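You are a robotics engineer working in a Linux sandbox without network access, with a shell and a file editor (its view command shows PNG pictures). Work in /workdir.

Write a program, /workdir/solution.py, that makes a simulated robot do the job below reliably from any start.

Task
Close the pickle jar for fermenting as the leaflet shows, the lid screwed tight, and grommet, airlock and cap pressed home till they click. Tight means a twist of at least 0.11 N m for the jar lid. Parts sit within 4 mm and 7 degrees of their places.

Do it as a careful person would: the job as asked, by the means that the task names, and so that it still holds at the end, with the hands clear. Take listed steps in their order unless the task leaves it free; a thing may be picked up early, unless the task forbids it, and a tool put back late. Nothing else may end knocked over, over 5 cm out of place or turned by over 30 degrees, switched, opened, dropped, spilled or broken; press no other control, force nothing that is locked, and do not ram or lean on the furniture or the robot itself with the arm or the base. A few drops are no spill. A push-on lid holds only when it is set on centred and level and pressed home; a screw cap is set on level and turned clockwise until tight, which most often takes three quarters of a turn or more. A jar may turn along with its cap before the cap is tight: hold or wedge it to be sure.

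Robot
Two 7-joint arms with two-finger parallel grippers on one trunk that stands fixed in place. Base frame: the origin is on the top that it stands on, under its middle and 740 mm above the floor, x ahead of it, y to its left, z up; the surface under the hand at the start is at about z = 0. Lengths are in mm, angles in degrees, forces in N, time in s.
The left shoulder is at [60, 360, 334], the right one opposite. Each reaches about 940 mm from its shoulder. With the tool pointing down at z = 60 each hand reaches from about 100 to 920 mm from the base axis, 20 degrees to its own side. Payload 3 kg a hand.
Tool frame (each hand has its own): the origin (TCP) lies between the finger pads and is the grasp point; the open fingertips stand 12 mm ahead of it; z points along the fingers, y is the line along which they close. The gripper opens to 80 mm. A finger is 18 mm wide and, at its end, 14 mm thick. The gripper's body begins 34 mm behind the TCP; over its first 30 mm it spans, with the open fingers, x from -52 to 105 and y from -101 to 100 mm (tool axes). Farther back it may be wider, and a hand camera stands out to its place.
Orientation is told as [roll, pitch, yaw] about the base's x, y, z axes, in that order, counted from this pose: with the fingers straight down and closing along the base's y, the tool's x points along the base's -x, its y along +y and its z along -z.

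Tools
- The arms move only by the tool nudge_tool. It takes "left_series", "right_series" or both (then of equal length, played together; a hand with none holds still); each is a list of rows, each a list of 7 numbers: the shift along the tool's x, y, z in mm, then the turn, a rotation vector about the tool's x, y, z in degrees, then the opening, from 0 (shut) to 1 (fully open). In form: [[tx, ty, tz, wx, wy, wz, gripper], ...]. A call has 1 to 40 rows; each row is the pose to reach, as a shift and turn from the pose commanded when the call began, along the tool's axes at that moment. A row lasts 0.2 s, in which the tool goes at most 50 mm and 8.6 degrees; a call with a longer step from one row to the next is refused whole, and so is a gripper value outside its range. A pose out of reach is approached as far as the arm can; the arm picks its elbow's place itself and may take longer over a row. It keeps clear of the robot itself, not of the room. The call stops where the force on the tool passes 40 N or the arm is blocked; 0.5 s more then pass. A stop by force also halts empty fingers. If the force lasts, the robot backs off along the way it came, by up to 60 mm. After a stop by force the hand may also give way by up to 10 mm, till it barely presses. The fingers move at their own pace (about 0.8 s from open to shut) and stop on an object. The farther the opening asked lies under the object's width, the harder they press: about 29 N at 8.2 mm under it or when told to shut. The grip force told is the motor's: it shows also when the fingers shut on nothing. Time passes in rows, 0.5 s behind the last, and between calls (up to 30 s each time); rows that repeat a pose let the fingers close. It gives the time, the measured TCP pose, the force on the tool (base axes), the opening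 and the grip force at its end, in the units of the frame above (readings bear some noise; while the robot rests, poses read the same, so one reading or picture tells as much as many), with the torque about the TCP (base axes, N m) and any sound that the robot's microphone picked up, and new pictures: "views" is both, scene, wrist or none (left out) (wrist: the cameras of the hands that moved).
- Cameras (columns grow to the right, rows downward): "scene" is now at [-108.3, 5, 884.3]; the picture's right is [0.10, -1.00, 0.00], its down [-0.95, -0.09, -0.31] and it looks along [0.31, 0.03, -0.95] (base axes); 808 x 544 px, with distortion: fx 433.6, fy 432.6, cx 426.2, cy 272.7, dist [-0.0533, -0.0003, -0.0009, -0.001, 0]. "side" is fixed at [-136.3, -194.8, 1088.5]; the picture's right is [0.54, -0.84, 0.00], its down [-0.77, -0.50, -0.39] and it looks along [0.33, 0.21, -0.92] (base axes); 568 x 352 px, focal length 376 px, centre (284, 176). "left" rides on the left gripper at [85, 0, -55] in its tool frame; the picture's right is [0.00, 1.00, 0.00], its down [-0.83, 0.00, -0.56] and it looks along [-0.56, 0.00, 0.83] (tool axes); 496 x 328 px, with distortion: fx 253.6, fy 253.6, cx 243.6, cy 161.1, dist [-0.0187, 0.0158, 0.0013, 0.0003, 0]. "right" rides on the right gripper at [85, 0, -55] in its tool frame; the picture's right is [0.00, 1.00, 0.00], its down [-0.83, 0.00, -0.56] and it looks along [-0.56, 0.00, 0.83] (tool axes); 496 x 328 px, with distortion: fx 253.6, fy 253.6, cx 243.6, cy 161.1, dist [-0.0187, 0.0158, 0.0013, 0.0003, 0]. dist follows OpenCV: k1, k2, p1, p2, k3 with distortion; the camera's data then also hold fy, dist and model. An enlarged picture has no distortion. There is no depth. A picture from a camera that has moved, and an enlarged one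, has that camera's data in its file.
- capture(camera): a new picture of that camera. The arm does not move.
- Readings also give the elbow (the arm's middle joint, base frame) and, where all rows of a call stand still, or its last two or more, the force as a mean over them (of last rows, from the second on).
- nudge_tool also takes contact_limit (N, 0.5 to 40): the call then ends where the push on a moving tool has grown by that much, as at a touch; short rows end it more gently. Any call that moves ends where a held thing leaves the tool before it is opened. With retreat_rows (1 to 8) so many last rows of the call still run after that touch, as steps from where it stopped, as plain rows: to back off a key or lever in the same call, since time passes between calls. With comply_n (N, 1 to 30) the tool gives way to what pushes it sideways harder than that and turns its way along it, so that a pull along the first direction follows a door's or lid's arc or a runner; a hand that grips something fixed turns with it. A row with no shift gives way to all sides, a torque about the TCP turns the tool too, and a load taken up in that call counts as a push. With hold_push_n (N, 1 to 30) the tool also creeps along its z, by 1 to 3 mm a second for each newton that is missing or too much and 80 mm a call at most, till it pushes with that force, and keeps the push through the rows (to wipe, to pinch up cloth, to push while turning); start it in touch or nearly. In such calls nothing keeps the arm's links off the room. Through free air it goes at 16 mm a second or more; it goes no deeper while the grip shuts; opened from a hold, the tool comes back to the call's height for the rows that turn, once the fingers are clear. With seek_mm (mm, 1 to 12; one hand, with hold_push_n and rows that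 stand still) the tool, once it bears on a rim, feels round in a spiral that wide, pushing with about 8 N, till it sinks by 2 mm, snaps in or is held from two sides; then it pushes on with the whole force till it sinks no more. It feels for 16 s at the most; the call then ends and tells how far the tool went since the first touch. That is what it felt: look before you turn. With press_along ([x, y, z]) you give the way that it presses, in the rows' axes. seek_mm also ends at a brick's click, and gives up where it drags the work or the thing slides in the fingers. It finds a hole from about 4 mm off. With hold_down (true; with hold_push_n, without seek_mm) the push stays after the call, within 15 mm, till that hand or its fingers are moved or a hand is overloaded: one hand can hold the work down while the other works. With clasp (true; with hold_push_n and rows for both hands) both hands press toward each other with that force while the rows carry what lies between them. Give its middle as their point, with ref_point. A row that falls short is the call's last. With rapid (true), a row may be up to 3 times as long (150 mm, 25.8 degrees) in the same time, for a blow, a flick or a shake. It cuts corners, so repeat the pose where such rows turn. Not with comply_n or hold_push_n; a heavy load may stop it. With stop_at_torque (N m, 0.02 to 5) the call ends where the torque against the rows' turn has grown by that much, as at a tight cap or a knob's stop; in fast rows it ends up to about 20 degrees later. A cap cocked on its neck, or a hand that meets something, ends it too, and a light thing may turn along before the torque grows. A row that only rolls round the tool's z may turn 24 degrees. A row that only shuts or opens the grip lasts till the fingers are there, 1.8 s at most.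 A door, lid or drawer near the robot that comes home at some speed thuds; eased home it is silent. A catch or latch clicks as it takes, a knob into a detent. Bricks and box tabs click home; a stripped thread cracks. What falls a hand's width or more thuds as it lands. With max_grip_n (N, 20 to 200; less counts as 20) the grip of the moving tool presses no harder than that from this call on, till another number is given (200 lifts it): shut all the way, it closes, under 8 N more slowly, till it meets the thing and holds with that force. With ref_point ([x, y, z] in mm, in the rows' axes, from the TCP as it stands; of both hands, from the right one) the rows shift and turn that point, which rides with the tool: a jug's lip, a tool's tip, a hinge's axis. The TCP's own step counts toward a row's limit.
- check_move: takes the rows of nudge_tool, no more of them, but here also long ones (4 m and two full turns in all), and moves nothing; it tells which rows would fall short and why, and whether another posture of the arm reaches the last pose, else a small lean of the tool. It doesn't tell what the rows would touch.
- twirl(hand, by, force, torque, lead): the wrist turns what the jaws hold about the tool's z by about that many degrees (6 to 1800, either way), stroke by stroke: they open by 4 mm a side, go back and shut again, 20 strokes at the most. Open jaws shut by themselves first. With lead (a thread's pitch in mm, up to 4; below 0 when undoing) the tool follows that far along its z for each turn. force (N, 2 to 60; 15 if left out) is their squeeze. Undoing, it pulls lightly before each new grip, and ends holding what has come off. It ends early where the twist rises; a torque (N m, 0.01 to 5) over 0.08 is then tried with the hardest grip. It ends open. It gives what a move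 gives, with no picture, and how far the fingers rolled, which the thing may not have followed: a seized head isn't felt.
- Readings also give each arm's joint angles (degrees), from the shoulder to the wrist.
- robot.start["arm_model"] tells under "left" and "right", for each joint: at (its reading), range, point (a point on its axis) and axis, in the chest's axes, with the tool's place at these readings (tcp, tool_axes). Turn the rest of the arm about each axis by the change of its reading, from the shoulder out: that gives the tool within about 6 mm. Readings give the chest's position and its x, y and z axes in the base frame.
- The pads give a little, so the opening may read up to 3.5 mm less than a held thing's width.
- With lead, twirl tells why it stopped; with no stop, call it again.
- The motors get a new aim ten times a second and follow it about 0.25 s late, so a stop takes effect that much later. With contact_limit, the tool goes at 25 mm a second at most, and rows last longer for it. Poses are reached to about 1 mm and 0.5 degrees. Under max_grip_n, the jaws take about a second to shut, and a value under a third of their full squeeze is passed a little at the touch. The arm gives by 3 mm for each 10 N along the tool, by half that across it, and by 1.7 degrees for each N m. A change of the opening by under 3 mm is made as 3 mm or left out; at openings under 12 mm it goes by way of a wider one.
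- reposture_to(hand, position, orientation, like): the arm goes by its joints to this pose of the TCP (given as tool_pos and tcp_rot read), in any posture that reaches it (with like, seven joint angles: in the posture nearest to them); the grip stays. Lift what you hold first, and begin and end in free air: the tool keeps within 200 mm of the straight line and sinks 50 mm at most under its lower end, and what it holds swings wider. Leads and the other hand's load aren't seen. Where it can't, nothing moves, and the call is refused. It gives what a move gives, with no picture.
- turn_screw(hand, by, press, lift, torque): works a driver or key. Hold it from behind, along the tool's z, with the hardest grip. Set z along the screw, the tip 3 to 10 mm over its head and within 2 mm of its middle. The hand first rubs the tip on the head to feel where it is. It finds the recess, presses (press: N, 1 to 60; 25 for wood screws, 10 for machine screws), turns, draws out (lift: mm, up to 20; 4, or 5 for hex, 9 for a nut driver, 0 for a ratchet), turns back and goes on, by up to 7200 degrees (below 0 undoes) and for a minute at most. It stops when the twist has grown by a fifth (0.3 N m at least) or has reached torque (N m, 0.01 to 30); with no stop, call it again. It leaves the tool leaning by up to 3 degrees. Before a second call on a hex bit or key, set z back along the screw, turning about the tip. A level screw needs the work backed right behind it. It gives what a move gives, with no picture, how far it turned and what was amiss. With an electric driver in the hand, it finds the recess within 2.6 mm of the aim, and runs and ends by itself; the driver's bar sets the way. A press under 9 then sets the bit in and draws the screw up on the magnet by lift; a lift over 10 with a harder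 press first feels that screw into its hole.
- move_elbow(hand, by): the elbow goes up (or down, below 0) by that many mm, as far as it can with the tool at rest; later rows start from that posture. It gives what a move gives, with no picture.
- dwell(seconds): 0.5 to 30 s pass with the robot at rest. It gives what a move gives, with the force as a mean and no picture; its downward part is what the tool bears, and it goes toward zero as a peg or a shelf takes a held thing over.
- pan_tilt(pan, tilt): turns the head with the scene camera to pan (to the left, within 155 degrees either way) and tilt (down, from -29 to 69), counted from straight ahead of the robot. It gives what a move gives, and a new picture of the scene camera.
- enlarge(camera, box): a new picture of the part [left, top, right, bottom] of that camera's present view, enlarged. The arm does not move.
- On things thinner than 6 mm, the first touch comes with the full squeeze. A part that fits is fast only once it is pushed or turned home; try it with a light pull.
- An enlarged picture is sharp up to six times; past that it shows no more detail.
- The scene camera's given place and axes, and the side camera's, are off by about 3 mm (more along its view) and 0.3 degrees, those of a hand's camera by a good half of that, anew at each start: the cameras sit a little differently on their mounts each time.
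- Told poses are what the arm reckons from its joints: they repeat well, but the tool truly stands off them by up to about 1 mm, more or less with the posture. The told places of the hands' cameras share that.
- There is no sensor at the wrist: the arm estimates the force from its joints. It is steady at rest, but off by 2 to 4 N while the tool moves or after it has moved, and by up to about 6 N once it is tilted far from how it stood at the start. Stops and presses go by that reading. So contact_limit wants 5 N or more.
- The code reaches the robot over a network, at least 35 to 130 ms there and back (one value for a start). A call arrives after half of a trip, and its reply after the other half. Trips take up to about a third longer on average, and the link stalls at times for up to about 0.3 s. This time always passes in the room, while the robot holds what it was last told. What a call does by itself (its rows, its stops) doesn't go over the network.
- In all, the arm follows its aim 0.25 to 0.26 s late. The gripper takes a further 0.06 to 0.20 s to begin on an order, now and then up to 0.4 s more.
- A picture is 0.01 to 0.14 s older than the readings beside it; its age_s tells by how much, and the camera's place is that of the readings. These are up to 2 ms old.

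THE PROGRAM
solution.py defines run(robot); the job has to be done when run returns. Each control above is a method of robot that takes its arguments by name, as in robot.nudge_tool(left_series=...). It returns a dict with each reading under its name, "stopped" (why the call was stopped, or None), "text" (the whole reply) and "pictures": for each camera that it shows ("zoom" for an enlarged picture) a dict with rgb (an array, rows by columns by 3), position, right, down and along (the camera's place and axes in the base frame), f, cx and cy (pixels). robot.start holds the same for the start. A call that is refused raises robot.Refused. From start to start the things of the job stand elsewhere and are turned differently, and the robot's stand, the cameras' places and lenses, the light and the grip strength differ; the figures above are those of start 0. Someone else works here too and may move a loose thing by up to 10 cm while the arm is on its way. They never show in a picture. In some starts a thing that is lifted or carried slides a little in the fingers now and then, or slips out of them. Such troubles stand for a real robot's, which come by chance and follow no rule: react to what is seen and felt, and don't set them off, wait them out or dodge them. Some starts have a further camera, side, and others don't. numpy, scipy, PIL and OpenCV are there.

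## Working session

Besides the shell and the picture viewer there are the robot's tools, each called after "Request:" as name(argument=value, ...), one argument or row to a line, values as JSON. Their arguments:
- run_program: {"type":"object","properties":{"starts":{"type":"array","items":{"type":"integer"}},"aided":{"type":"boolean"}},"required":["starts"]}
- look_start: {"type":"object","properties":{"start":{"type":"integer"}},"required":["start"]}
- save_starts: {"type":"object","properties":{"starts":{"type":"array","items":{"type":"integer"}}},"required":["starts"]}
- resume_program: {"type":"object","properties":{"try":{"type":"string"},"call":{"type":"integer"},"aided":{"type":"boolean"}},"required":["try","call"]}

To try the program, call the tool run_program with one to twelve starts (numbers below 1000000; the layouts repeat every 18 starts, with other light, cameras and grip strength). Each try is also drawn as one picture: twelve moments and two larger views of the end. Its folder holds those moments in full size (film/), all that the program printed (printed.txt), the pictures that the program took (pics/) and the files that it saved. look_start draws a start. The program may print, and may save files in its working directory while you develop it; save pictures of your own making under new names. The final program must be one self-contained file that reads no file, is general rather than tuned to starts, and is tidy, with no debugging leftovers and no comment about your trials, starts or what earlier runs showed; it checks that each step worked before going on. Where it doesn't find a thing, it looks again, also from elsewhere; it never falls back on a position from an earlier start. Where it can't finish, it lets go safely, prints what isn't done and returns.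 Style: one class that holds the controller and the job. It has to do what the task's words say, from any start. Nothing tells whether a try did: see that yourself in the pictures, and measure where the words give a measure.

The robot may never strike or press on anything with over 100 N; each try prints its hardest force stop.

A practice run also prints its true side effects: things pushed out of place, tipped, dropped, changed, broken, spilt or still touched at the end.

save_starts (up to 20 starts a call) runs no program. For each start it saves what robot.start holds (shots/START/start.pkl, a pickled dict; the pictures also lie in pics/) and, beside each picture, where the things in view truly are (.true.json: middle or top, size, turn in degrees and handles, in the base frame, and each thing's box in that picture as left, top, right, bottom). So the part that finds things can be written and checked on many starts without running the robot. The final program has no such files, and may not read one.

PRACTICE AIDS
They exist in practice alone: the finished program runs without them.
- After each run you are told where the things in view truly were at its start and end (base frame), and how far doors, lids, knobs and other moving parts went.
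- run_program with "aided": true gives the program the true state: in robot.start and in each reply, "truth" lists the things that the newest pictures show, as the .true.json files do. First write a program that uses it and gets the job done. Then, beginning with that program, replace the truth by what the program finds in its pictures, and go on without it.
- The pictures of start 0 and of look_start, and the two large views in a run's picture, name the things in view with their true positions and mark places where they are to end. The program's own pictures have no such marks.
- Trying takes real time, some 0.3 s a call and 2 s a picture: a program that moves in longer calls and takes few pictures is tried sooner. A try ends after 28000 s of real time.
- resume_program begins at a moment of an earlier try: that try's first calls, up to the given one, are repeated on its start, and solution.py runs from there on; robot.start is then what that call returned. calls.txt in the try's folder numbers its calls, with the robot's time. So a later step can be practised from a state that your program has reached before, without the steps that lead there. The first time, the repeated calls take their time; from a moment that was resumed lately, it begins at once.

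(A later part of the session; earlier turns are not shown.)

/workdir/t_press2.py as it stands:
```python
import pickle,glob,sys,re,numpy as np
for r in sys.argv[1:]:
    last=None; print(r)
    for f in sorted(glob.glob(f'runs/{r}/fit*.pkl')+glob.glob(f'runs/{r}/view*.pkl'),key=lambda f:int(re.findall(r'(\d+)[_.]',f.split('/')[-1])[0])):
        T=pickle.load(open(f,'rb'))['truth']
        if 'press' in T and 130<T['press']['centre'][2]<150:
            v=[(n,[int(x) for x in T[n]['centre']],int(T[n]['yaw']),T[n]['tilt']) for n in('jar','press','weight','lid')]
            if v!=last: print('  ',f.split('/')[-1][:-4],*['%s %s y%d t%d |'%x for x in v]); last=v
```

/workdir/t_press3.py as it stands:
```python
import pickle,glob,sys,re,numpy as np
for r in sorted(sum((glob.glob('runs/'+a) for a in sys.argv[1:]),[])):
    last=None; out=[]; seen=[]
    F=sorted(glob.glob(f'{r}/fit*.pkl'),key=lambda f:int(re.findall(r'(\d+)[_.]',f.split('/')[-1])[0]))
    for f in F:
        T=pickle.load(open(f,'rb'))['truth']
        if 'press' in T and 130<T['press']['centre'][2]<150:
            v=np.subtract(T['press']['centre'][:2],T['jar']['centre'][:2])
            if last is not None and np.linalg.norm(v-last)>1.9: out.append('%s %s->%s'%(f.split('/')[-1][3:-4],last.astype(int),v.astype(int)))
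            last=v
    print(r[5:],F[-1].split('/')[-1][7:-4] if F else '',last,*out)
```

```bash
cd /workdir && python3 t_press3.py '042*'; for s in 70 72 74 75 77 78; do echo "-- $s"; grep "^!!" runs/042_start$s/log.txt | awk '{k=$0; sub(/^!! [a-z_]* /,"",k); if (k!=p) print; p=k}' | cut -c1-170; done; awk '/== insert weight/{f=1} f' runs/042_start75/log.txt | head -40 | tail -28 | cut -c1-150 | sed 's/, /,/g'
```

```text
042_start67 cap [0. 0.]
042_start68 cap [0. 0.]
042_start69 cap [0. 1.]
042_start70 cap [0. 0.]
042_start71 cap [0. 1.]
042_start72 cap [0. 0.]
042_start73 cap [0. 1.]
042_start74 cap [1. 1.]
042_start75 weight [-1.  1.]
042_start76 cap [0. 2.]
042_start77 cap [0. 0.]
042_start78 cap [3. 3.]
-- 70
!! pick_up RuntimeError('the right hand does not get where it should (stopped in row 5 (right hand): the held thing left the tool; the commanded pose is now the measured 
-- 72
!! insert RuntimeError('the grommet cannot be brought to the jar')
-- 74
!! set_down RuntimeError('the right hand does not get where it should (stopped in row 5 (right hand): the held thing left the tool; the commanded pose is now the measured
!! pick_up RuntimeError('the lid slides in the right hand')
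!! pick_up RuntimeError('the right hand does not get where it should (stopped in row 5 (right hand): the held thing left the tool; the commanded pose is now the measured 
-- 75
!! insert RuntimeError('the weight is not in the left hand')
!! survey RuntimeError('this was not found: weight')
-- 77
!! pick_up RuntimeError('no hand can reach the press')
-- 78
!! insert RuntimeError('the left hand does not get where it should (stopped in row 2 (left hand): the held thing left the tool; the commanded pose is now the measured one
!! insert RuntimeError('the right arm was stopped on its way: stopped (right hand): the held thing left the tool; the commanded pose is now the measured one')
!! set_down RuntimeError('the right hand does not get where it should (stopped in row 8 (right hand): the held thing left the tool; the commanded pose is now the measured
 132.1 nudge l [139.9,48.7,237.1] [0.1,-1.0,-104.9] F [-0.9,-1.6,-0.3] Mz -0.15 w 24.6 39.4  {'contact_limit': 8} 
   FIT025 press [138.7,48.6,125.0] moved [-0.7,0.4,-0.0] lean 0.0 q 0.48 err [-0.3,-0.4,0.0] tilt 0
 133.9 nudge l [139.0,49.0,220.4] [0.2,-1.5,-104.9] F [0.4,-1.1,-0.2] Mz 0.21 w 24.6 39.9  {'contact_limit': 8} 
   FIT026 press [138.9,48.8,125.0] moved [0.1,0.3,0.0] lean 0.0 q 0.48 err [-0.1,-0.2,0.0] tilt 0
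   FIT027 weight [139.0,48.4,183.6] moved [0.0,0.0,0.1] lean 0.4 q 0.55 err [-0.0,-0.5,0.1] tilt 1
 135.7 nudge l [138.8,49.6,209.7] [0.1,-1.0,-104.9] F [0.7,-0.2,-0.5] Mz 0.09 w 24.6 39.4  {'contact_limit': 8} 
 137.2 nudge l [138.9,49.3,200.0] [0.1,-0.9,-104.9] F [0.0,-0.4,0.8] Mz -0.01 w 0.0 28.4 [-60,41,128,166,-43,49,1] {'contact_limit': 6.0} 
!! insert RuntimeError('the weight is not in the left hand')
!! mount RuntimeError('the weight is not in the left hand')
== recover weight
 138.2 nudge l [138.9,49.2,199.8] [0.1,-1.0,-104.9] F [-0.1,-0.2,0.7] Mz -0.01 w 19.9 0.0  {'max_grip_n': 20} 
 139.2 nudge l [140.1,49.0,253.6] [-0.1,-0.1,-104.9] F [0.0,-1.3,-1.6] Mz -0.13 w 19.9 0.0   
 140.8 nudge l [139.3,48.1,399.5] [0.1,0.2,-105.2] F [-0.7,-0.5,-1.1] Mz -0.18 w 19.9 0.0   
== survey
 146.6 repos l [268.1,-218.6,469.0] [0.0,34.1,14.9] F [0.1,-0.9,0.1] Mz 0.26 w 19.9 0.1   
   plan ('left','park',80.0,'room',45,[4.3,31.3,74.2,84.7,4.1,85.4,90.5])
 153.1 repos l [267.9,241.0,468.8] [-0.2,34.0,14.6] F [0.4,-0.7,0.0] Mz 0.22 w 19.9 0.0   
   plan ('left','park',80.0,'room',66,[-106.0,56.7,141.2,135.1,-0.1,108.4,68.9])
   search jar 4 [158.4,-0.8,0.0] 0.17 err [18.4,-48.8,0.0] tilt 0
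   search lid 4 [16.0,196.0,0.0] 0.64 err [3.0,-1.0,0.0] tilt 0
   search weight 4 [56.0,284.0,0.0] 0.13 err [-84.0,237.0,-127.5] tilt 0
   search cap 4 [60.0,-162.5,0.0] 0.65 err [2.0,0.5,-0.5] tilt 0
   search bell 4 [257.5,335.0,0.0] 0.56 err [1.5,2.0,-0.5] tilt 0
   search grommet 4 [285.0,-105.0,19.0] 0.55 err [3.0,2.0,-0.5] tilt 0
   search airlock 4 [310.0,-162.5,8.0] 0.62 err [3.0,1.5,0.0] tilt 0
 159.5 repos l [487.8,271.6,469.1] [-0.2,34.1,14.8] F [0.6,-1.5,-0.5] Mz -0.03 w 19.9 0.1   
   plan ('left','park',80.0,'room',59,[-82.3,18.9,98.9,98.6,1.0,112.8,37.0])
   search jar 7 [166.4,-16.8,0.0] 0.20 err [26.4,-64.8,0.0] tilt 0
```

```bash
cd /workdir && sed -n '/    def search(self/,/def note/p' src/g_survey.py
```

```text
    def search(self, views, name, middle=TABLE_MIDDLE, spans=TABLE_SPANS, heights=()):
        """Where the views best show a patch of a thing's colour and size with wood round it, and how well."""
        radius, heights = SLICES[name][0], heights or SLICES[name][1]
        step = 2.5 if radius < 20 else 4.0
        ground = self.ground(middle, spans, step) + PARTS["lid"].seat * (name == self.vessel() == "lid") * UP
        distance = np.linalg.norm(self.ground((0, 0), [step * ((radius + 18) // step)] * 2, step), axis=-1)
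        total, weight = 0, 0.25
        for view in views:
            layers = np.array([self.layer(view, name, ground, height) for height in heights])
            layers = np.dstack([layers[..., :2].min(axis=0), layers[..., 0].min(axis=0) * layers[..., 2].max(axis=0)])
            inside = self.average(layers, distance < radius - 1)
            ring = self.average(layers, (distance > radius + 4) & (distance < radius + 16))
            sight = inside[..., 0] ** 2 * np.clip(ring[..., 0], 0, 1) ** 0.5
            inside, ring = (part / (part[..., :1] + 0.01) for part in (inside, ring))
            total = total + sight * (inside[..., 1] - ring[..., 1]) * (0.25 + 0.75 * ring[..., 2])
            weight = weight + sight
        score = total / weight
        best = np.unravel_index(score.argmax(), score.shape)
        return ground[best] + FOOT_HEIGHTS.get(name, 0) * UP, score[best]

    def search_leaflet(self, views):
        """The place and heading near the jar at which the views best show the folded leaflet with wood round it."""
        jar = self.search(views, "jar")[0]
        ground, local = self.ground(jar[:2], [LEAFLET_RANGE + 240] * 2, 10), self.ground((0, 0), (270, 270), 10)
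        shares = np.array([0.02, 0.3, 0.6, 0.85])
        layers = np.array([[self.layer(view, "leaflet", ground, share * LEAFLET[2]) for view in views] for share in shares])
        paper = (layers @ [1, 1, -3]).sum(axis=1) / (layers[..., 0].sum(axis=1) + 0.5)
        wood, near = layers[0, ..., 2].max(axis=0), np.linalg.norm(ground - jar, axis=-1) < LEAFLET_RANGE
        found = []
        for heading in range(0, 180, 4):
            along, across = np.moveaxis(np.abs(Rotation.from_euler("z", -heading, degrees=True).apply(
                local.reshape(-1, 3)).reshape(local.shape)[..., :2]) - np.divide(LEAFLET[:2], 2), -1, 0)
            score = np.mean([self.average(level, np.maximum(along, across + share * LEAFLET[1] / 2) < 0)
                             for share, level in zip(shares, paper)], axis=0)
            score = score * self.average(wood, np.abs(np.maximum(along, across) - 20) < 15) * near
            best = np.unravel_index(score.argmax(), score.shape)
            found.append((score[best], *ground[best][:2], heading))
        return max(found)[1:]

    def picture(self, camera):
        picture = self.call("capture", camera=camera)["pictures"][camera]
        return self.mounted(camera, picture) if camera in HANDS else picture

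    def look(self, cameras):
        """New views of these cameras, as far as they show the table, with a held part covered."""
        views = [view for view in map(self.view, map(self.picture, cameras)) if view is not None]
        for view in views if self.held else ():
            self.cover_thing(view, *self.held_part())
        return views

    def covered(self, views, names):
        """Copies of the views with the leaflet and these things covered."""
        views = [dict(view, cover=view["cover"].copy()) for view in views]
        for view in views:
            self.cover_leaflet(view)
            for name in self.things.keys() & names:
                self.cover_thing(view, name, *self.things[name])
        return views

    def fixed_cameras(self):
        return [camera for camera in self.robot.start["pictures"] if camera not in HANDS]

    def look_from(self, spot):
        """Points a hand's camera straight down from a spot high above the table and gives its view."""
        hands = [self.held[0]] if self.held else HANDS
        turns = [(self.rotation(0, CAMERA_PITCH, yaw), abs(yaw) / 20) for yaw in (0, -15, 15, -60, 60, 180)]
        offset = self.mounts[hands[0]]["position"]
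        plan = self.approach(self.plan(hands, [(spot - axes @ offset, axes, cost, 0 * UP) for axes, cost in turns]))
        return self.look([plan["hand"]]) if plan else []

    def survey(self, wanted):
        """Looks over the table, from further places if need be, till the wanted things are found."""
        first = self.leaflet is None
        self.views = self.look_from(np.array(LOOKOUTS[0], float))
        for count, spot in enumerate(LOOKOUTS[1:]):
            self.views += self.look_from(np.array(spot, float)) + self.look(self.fixed_cameras())
            if first:
                self.leaflet = self.search_leaflet(self.views)
            found = self.find_things(1 - 0.1 * count)
            missing = [name for name in wanted if name not in found]
            if not missing and count >= self.attempt - 1:
                return
        raise RuntimeError("this was not found: " + ", ".join(missing))

    def vessel(self):
        """The thing by which the jar is best seen from above."""
        return "lid" if "lid" in self.stack else "jar"

    def loose(self):
        """The jar and the parts that stand about, the largest first."""
        taken = ["jar", *self.stack, self.stray, self.held and self.held[1]]
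        return [self.vessel()] + [name for name in SLICES if name not in taken]

    def spot(self, views, name, others, strictness, *area):
        """Where the views show a thing clearly enough once the others are covered, or None."""
        stack = ["jar"] + self.stack if name != self.vessel() else []
        place, score = self.search(self.covered(views, others + stack), name, *area)
        return place if score > strictness * (JAR_SIGHTED if name == self.vessel() else SIGHTED) else None

    def find_things(self, strictness):
        """Searches the survey's views for the jar and the loose parts and gives those that show."""
        found = []
        for name in self.loose():
            area = ()
            if name == "airlock" and "grommet" in found:
                area = self.things["grommet"][0][:2], (75, 75)
            elif name == self.vessel() and self.stack:
                area = self.things[name][0][:2], (125, 125)
            place = self.spot(self.views, name, found, strictness * (0.75 if area else 1), *area)
            if place is not None:
                self.note(name, place)
                found.append(name)
        if {"grommet", "airlock"} <= set(found):
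            self.things["block"] = ((self.things["grommet"][0] + self.things["airlock"][0]) / 2 * [1, 1, 0], UP)
        return found

    def note(self, name, place):
```

```bash
cd /workdir && python3 t_press2.py 042_start78 | sed 's/, /,/g' | awk -F'|' '{k=$1 $2; sub(/^ *[a-z]*[0-9]*_?[a-z]* /,"",k); if (k!=p) print $1 "|" $2; p=k}' | cut -c1-110; echo; awk '/== insert grommet/{f=1} /== recover/{if(f)exit} f' runs/042_start72/log.txt | cut -c1-150 | sed 's/, /,/g' | head -30; echo; awk '/== mount press/{f=1} /== insert press/{exit} f' runs/042_start77/log.txt | grep -v "nudge\|repos" | cut -c1-130 | sed 's/, /,/g' | head -50
```

```text
042_start78|
   fit020_press jar [196,41,85] y-111 t0 | press [196,42,145] y-120 t0 
   fit062_lid jar [197,41,85] y-111 t0 | press [198,42,145] y-121 t0 
   fit063_lid jar [197,41,85] y-111 t0 | press [199,43,145] y-121 t0 
   fit065_lid jar [197,41,85] y-111 t0 | press [200,44,145] y-121 t0 
   fit067_lid jar [197,41,85] y-110 t0 | press [200,44,145] y-119 t0 
   fit068_lid jar [196,41,85] y-109 t0 | press [199,43,145] y-119 t0 
   fit179_cap jar [196,41,85] y-109 t0 | press [199,44,145] y-119 t0 

== insert grommet
 407.9 nudge r [240.6,-133.7,113.6] [0.2,15.0,90.2] F [0.8,-0.4,-3.1] Mz -0.02 w 15.1 16.9   
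 410.3 nudge r [238.4,-133.7,400.4] [-0.2,14.8,90.1] F [-0.6,0.8,-1.3] Mz -0.04 w 15.1 16.8   
   REFUSED reposture_to it found no way there; nothing moved
   REFUSED reposture_to it found no way there; nothing moved
   REFUSED reposture_to it found no way there; nothing moved
   REFUSED reposture_to it found no way there; nothing moved
   REFUSED reposture_to it found no way there; nothing moved
   REFUSED reposture_to it found no way there; nothing moved
   REFUSED reposture_to it found no way there; nothing moved
   REFUSED reposture_to it found no way there; nothing moved
   REFUSED reposture_to it found no way there; nothing moved
   REFUSED reposture_to it found no way there; nothing moved
   REFUSED reposture_to it found no way there; nothing moved
   REFUSED reposture_to it found no way there; nothing moved
   plan None
   REFUSED reposture_to it found no way there; nothing moved
   REFUSED reposture_to it found no way there; nothing moved
   REFUSED reposture_to it found no way there; nothing moved
   REFUSED reposture_to it found no way there; nothing moved
   REFUSED reposture_to it found no way there; nothing moved
   REFUSED reposture_to it found no way there; nothing moved
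   REFUSED reposture_to it found no way there; nothing moved
   REFUSED reposture_to it found no way there; nothing moved
   REFUSED reposture_to it found no way there; nothing moved
   REFUSED reposture_to it found no way there; nothing moved
   REFUSED reposture_to it found no way there; nothing moved
   REFUSED reposture_to it found no way there; nothing moved
   plan None
   REFUSED reposture_to it found no way there; nothing moved

== mount press
== pick_up press
   plan ('left','park',80.0,'room',1,[33.9,25.0,81.7,100.0,-10.3,80.3,77.7])
   search grommet 1 [110.0,47.5,19.0] 0.46 err [-11.0,-56.5,-0.5] tilt 0
   FIT007 press [-46.7,-178.5,0.0] moved [-2.7,1.5,0.0] lean 0.0 q 0.56 err [-1.7,0.5,0.0] tilt 0
   FIT008 press [-43.8,-179.7,0.0] moved [2.9,-1.2,0.0] lean 0.0 q 0.03 err [-36.8,-71.7,0.0] tilt 0
   search press 1 [-7.7,-107.5,0.0] 0.63 err [-0.7,0.5,0.0] tilt 0
!! pick_up RuntimeError('no hand can reach the press')
!! mount RuntimeError('no hand can reach the press')
== recover press
== survey
   plan ('left','park',80.0,'room',45,[4.7,31.4,74.0,84.2,3.9,85.6,90.7])
   plan ('left','park',80.0,'room',66,[-105.7,56.7,141.2,134.9,-0.1,108.3,69.3])
   search jar 4 [112.0,-168.0,0.0] 0.27 err [-2.0,1.0,0.0] tilt 0
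   search lid 4 [288.0,-316.0,0.0] 0.62 err [2.0,-1.0,0.0] tilt 0
   search weight 4 [236.0,-16.0,0.0] 0.69 err [1.0,0.0,-0.5] tilt 0
   search press 4 [-8.0,-108.0,0.0] 0.67 err [-1.0,0.0,0.0] tilt 0
   search cap 4 [215.0,125.0,0.0] 0.68 err [2.0,-2.0,-0.5] tilt 0
   search bell 4 [177.5,-427.5,0.0] 0.52 err [1.5,-2.5,-0.5] tilt 0
   search grommet 4 [120.0,102.5,19.0] 0.71 err [-1.0,-1.5,-0.5] tilt 0
   search airlock 4 [90.0,157.5,8.0] 0.61 err [-1.0,-0.5,0.0] tilt 0
== mount press
== pick_up press
!! pick_up RuntimeError('no hand can reach the press')
!! mount RuntimeError('no hand can reach the press')
== recover press
== survey
   plan ('left','park',80.0,'room',28,[18.5,38.2,66.4,69.0,-1.0,99.4,81.2])
   plan ('left','park',80.0,'room',73,[-105.1,48.7,142.9,131.3,-0.2,112.7,53.6])
   search jar 4 [108.0,-164.0,0.0] 0.34 err [-6.0,5.0,0.0] tilt 0
   search lid 4 [288.0,-316.0,0.0] 0.62 err [2.0,-1.0,0.0] tilt 0
   search weight 4 [236.0,-16.0,0.0] 0.69 err [1.0,0.0,-0.5] tilt 0
   search press 4 [-8.0,-108.0,0.0] 0.66 err [-1.0,0.0,0.0] tilt 0
   search cap 4 [215.0,125.0,0.0] 0.67 err [2.0,-2.0,-0.5] tilt 0
   search bell 4 [177.5,-427.5,0.0] 0.52 err [1.5,-2.5,-0.5] tilt 0
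   search grommet 4 [120.0,102.5,19.0] 0.70 err [-1.0,-1.5,-0.5] tilt 0
   search airlock 4 [90.0,157.5,8.0] 0.62 err [-1.0,-0.5,0.0] tilt 0
   plan ('left','park',80.0,'room',55,[-69.4,10.3,85.6,94.7,0.3,117.0,19.2])
   search jar 7 [108.0,-164.0,0.0] 0.29 err [-6.0,5.0,0.0] tilt 0
   search lid 7 [288.0,-316.0,0.0] 0.57 err [2.0,-1.0,0.0] tilt 0
   search weight 7 [236.0,-16.0,0.0] 0.68 err [1.0,0.0,-0.5] tilt 0
   search press 7 [-8.0,-112.0,0.0] 0.65 err [-1.0,-4.0,0.0] tilt 0
   search cap 7 [212.5,127.5,0.0] 0.66 err [-0.5,0.5,-0.5] tilt 0
   search bell 7 [177.5,-427.5,0.0] 0.49 err [1.5,-2.5,-0.5] tilt 0
   search grommet 7 [120.0,102.5,19.0] 0.71 err [-1.0,-1.5,-0.5] tilt 0
   search airlock 7 [90.0,155.0,8.0] 0.66 err [-1.0,-3.0,0.0] tilt 0
== mount press
== pick_up press
   plan ('left','park',80.0,'room',1,[59.4,27.9,58.5,83.3,-25.2,122.9,-182.2])
   search grommet 1 [130.0,117.5,19.0] 0.38 err [9.0,13.5,-0.5] tilt 0
```

```bash
cd /workdir && wc -l src/*.py && cat src/a_head.py src/b_init.py
```

```text
  135 src/a_head.py
   34 src/b_init.py
  199 src/c_kin.py
  132 src/d_move.py
   86 src/e_vision.py
  103 src/f_shapes.py
  125 src/g2_fallen.py
  276 src/g_survey.py
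  494 src/h_job.py
 1584 total
"""Closes a pickle jar for fermenting: press, weight, lid, grommet, airlock, bell and cap."""
from collections import namedtuple
from contextlib import suppress
from itertools import product

import cv2
import numpy as np
from scipy.ndimage import binary_closing, binary_fill_holes, gaussian_filter
from scipy.optimize import minimize
from scipy.spatial.transform import Rotation

HANDS = ("left", "right")
UP = np.array([0.0, 0.0, 1.0])
TOOL_DOWN = np.diag([-1.0, 1.0, -1.0])
MIRROR = {"right": np.array([1.0, 1.0, 1.0]), "left": np.array([1.0, -1.0, 1.0])}

# The right arm's links (offset, length, twist); the left arm is its mirror image.
LINKS = [(0, 0, 0), (0, 0, -90), (0, 316, 90), (82.5, 0, 90), (-82.5, 384, -90), (0, 0, 90), (88, 0, 90)]
JOINT_SIGN = np.array([1, 1, 1, -1, 1, -1, 1])
JOINT_ZERO = np.array([0, 0, 0, 0, 0, 180, 0])
WRIST_TO_TCP = 207.0

# The arm's bulk as capsules: frame (0 base, 1 to 7 links, 8 tool), two ends, radius.
ARM_BULK = [
    (0, (0, 0, -303), (0, 0, -223), 72), (0, (-85, 0, -278), (0, 0, -263), 65),
    (0, (-120, -60, -323), (20, -40, -323), 35), (0, (-120, 60, -323), (20, 40, -323), 35),
    (1, (0, 0, -190), (0, 0, -130), 58), (1, (0, 0, -130), (0, -65, -10), 56), (1, (0, -75, 0), (0, 0, 0), 58),
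    (2, (0, 0, 0), (0, 0, 75), 58), (2, (0, -10, 65), (0, -130, 0), 56), (2, (0, -130, 0), (0, -190, 0), 57),
    (3, (0, 0, -120), (0, 0, -70), 57), (3, (0, 0, -70), (82, 55, 0), 54), (3, (82, 0, 0), (82, 60, 0), 54),
    (4, (0, 0, 0), (0, 0, 60), 54), (4, (0, 0, 55), (-82, 70, 0), 54), (4, (-82, 70, 0), (-82, 120, 0), 57),
    (5, (0, 0, -260), (0, 0, -215), 57), (5, (0, 20, -210), (0, 75, -140), 38),
    (5, (0, 75, -140), (0, 95, -30), 34), (5, (0, 20, 0), (0, 82, 0), 50),
    (6, (0, 0, -10), (0, 0, 15), 48), (6, (0, 0, 10), (88, 0, 0), 46), (6, (88, 40, 0), (88, -25, 0), 47),
    (7, (0, 0, 55), (0, 0, 85), 45),
    (8, (0, -75, -85), (0, 75, -85), 30), (8, (0, -80, -58), (0, 80, -58), 24),
    (8, (30, 0, -100), (90, 0, -68), 13), (8, (102, -8, -68), (102, 8, -68), 7), (8, (95, -8, -55), (95, 8, -55), 7),
    (8, (82, -8, -63), (82, 8, -63), 7), (8, (-45, -9, -49), (-45, 9, -49), 7), (8, (-31, -7, -45), (-31, 7, -45), 10),
    (8, (-33, -4, -63), (-33, 4, -63), 13),
]
FOOT_KEEP_OUT = (105.0, 190.0)
KEEP_OUT = (10, 14, 22, 20, 20, 20, 20, 20, 20)
MAST_BULK = [((0, 0, 0), (0, 0, 40), 48), ((30, 0, 95), (-90, 0, 95), 30), ((0, 0, 100), (-160, 0, 880), 22),
             ((-160, 0, 890), (-115, 0, 890), 70)]
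PARKED = (-12.0, 0.0, 62.0, 0.0, 130.0, 0.0)
PARK_HEADINGS = (20.0, 50.0, 80.0, 110.0)
FULL_OPENING = 80.0
AMPLE = 25.0
LIFT = 26.0
TRAVEL_HEIGHT = 400.0
REAR_LIMIT, RAILINGS, RAILING_HEIGHT = -190.0, (-160.0, 655.0), 260.0
LEAST_BEND = 35.0
POSTURE_DOUBT = 12.0

# Edges of a finger's pad in the tool's frame, y counted from the pad's face.
FINGER_EDGES = [((10.2, 8.5, -6), (10.2, 8.5, 8)), ((9.5, 7.2, -6.9), (-6.5, 7.2, -6.9))]
PIXEL_MIDDLE = 0.5
UNCOVERED = 1e4
FAINT_EDGE = 0.12
TRUST = 0.08

FINGER_BOXES = [((-10, -1, -8), (11, 15, 11)), ((-11, 6, -40), (12, 45, -8))]
# Each thing as a stack of cylinders (radius, from, to) and the further circles (radius, height) that show on it.
SHAPES = {
    "jar": ([(49, 0, 12), (46.8, 12, 136), (40.75, 150, 170)],
            [(37.25, 170), (42, 163.5), (42.2, 160.5), (43.25, 121), (8.9, 121)]),
    "press": ([(34.9, 0.8, 3.3), (6.3, 3.3, 39.4)], []),
    "weight": ([(32.6, 1.3, 13.6), (13, 13.6, 28.4)], [(7.3, 29.1)]),
    "lid": ([(45.1, 1.6, 16.3), (20.8, 16.3, 34.3)], [(7.3, 34.8)]),
    "grommet": ([(6.6, 0.4, 9), (11.4, 9, 18.4)], [(5.5, 18)]),
    "airlock": ([(3.7, 1.5, 19), (6.7, 19, 25), (16, 32.4, 82)], [(14, 81.8)]),
    "bell": ([(10.8, 2, 41.5)], [(9, 43)]),
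    "cap": ([(18.7, 0, 13)], []),
    "block": ([(60, 0, 28)], []),
}
LEAFLET = (420.0, 193.0, 265.0)
WOOD, WOOD_SPREAD = (0.24, -0.42), (0.2, 0.28)
# Colours relative to the wood (log red/green, log blue/green, log green) and how widely they vary.
COLOURS = {
    "wood": ((0, 0, 0), (0.06, 0.09, 0.45)),
    "leaflet": ((-0.19, 0.3, 0.2), (0.08, 0.1, 0.35)),
    "jar": ((-0.31, -0.1, -0.21), (0.12, 0.18, 0.35)),
    "lid": ((-0.18, 0.29, 0.46), (0.07, 0.1, 0.25)),
    "weight": ((-0.34, 0.47, -0.05), (0.09, 0.11, 0.3)),
    "press": ((-0.39, -0.35, -0.07), (0.13, 0.2, 0.4)),
    "cap": ((0.77, 0.25, -0.68), (0.28, 0.22, 0.4)),
    "bell": ((0.01, -0.72, 0.12), (0.11, 0.28, 0.45)),
    "grommet": ((-0.14, 0.31, -1.3), (0.16, 0.2, 0.4)),
    "airlock": ((-0.19, 0.32, 0.3), (0.08, 0.1, 0.3)),
}
# The radius of each thing where it lies ready, and heights above the table at which it is that wide.
SLICES = {"jar": (44, (100, 135)), "lid": (45, (14,)), "weight": (33, (12,)), "press": (35, (3,)),
          "cap": (19, (9,)), "bell": (11, (10, 36)), "grommet": (11, (34,)), "airlock": (16, (48, 84))}
FOOT_HEIGHTS = {"grommet": 19.0, "airlock": 8.0}
BLOCK_HEIGHT = 28.0
# The light parts, which may fall any way up: how far from the foot their bulk lies, and where they are then gripped.
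TUMBLERS = {"grommet": (11.5, 13.7), "airlock": (54.0, 64.0), "bell": (22.0, 35.0), "cap": (6.5, 6.5)}
HOLLOW, MOUTH_SHADE = ("bell", "cap"), -0.1
TABLE_MIDDLE, TABLE_SPANS = (240.0, 0.0), (400.0, 680.0)
LOOKOUTS = [(230, -230, 560), (230, 230, 560), (450, 260, 560), (450, -260, 560), (330, 0, 560), (300, 480, 560)]
CAMERA_PITCH = 34.0
SIGHTED, JAR_SIGHTED, FITS, GLASS_FITS = 0.4, 0.24, 0.27, 0.18
# How well a fallen part's silhouette has to match, at first and in the last attempts.
OVERLAPS = (0.78, 0.65)
LEAFLET_RANGE = 560.0
SLIDE, RAISE = np.eye(6)[:2], np.eye(6)[2:3]

LIGHT_SQUEEZE, FULL_SQUEEZE = 20, 200
# The parts in the leaflet's order: what each goes onto, the height of its foot once it is home, how far above that
# it may stop when lowered lightly, how high above its foot it is gripped, its width there, how far the fingers
# open to take it and by how much to release it, how hard they may squeeze it and how far the tool may slant.
Part = namedtuple("Part", "base seat leeway grasp width opening release squeeze slant")
PARTS = {
    "press": Part("jar", 125.0, 5.0, 33.0, 12.5, 36.0, 10.0, FULL_SQUEEZE, 8),
    "weight": Part("press", 128.0, 5.0, 28.0, 25.6, 46.0, 6.0, FULL_SQUEEZE, 8),
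    "lid": Part("jar", 157.0, 3.5, 31.0, 41.1, 64.0, 10.0, FULL_SQUEEZE, 8),
    "grommet": Part("lid", 182.0, 12.0, 24.0, 17.5, 42.0, 16.0, LIGHT_SQUEEZE, 52),
    "airlock": Part("grommet", 181.5, 12.0, 68.0, 31.0, 52.0, 10.0, FULL_SQUEEZE, 60),
    "bell": Part("airlock", 217.5, 8.0, 43.0, 21.4, 42.0, 10.0, LIGHT_SQUEEZE, 8),
    "cap": Part("airlock", 253.0, 5.0, 14.0, 36.9, 58.0, 10.0, LIGHT_SQUEEZE, 52),
}
PUSH_FITS = ("grommet", "airlock", "cap")
# The heights at which the mounted cap, and the airlock below it, are gripped for a light pull.
TUG_HEIGHTS = {"airlock": 243.0, "cap": 267.5}
# Tilts of the tool, offsets from a part's axis and steps of yaw, from the plainest to those for the tightest corners.
GRASP_TIERS = [((0,), (0,), 10), ((-15, 15), (0,), 10), ((-24, -32, 30, 45), (0, 4), 10),
               ((-32, -35, -38, -41, -45, 55, 62), (4, 7), 5)]
FALLEN_TIERS = [(range(-55, 56, 5), (0,), 10)]
STANDING_LEANS, LYING_LEANS = (0, 6, 12), (90, 95, 100, 105, 110, 75, 60)
ATTEMPTS = 6
ARM_GIVE = 0.3
FULL_PUSH = 36.0
LID_THREAD = 6.0
OFF_CENTRE = 2.4
FEELING = np.array([(0, 0), (1.8, 0), (-1.8, 0), (0, 1.5), (0, -1.5)])
STROKE, STROKE_PUSH, SIDE_PUSH, TIGHT_TORQUE = 150.0, 18.0, 2.5, 0.3


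class PickleJarRobot:
    """The controller of both arms and the job."""

    def __init__(self, robot):
        self.robot = robot
        self.reading = robot.start
        model = robot.start["arm_model"]["right"]
        self.shoulder = np.add(robot.start["chest position"], model["point"][0])
        self.joint_range = np.array(model["range"])
        rows = [(frame, self.beads(start, end, radius)) for frame, start, end, radius in ARM_BULK]
        self.balls = np.vstack([balls for _, balls in rows])
        self.ball_frame = np.concatenate([[frame] * len(balls) for frame, balls in rows])
        self.mast = np.vstack([self.beads(*capsule) for capsule in MAST_BULK])
        self.parked = dict.fromkeys(HANDS)
        self.opening = dict.fromkeys(HANDS, FULL_OPENING)
        self.way_back = {hand: [] for hand in HANDS}
        self.dead_ends = {hand: [] for hand in HANDS}
        self.attempt = 0
        self.clicked = False
        self.doubts = 0
        self.things = {}
        self.leaflet = None
        self.mounts = {}
        self.views = []
        self.held = None
        self.stray = None
        self.stack = []
        self.done = []

    @staticmethod
    def other(hand):
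        return HANDS[1 - HANDS.index(hand)]
```

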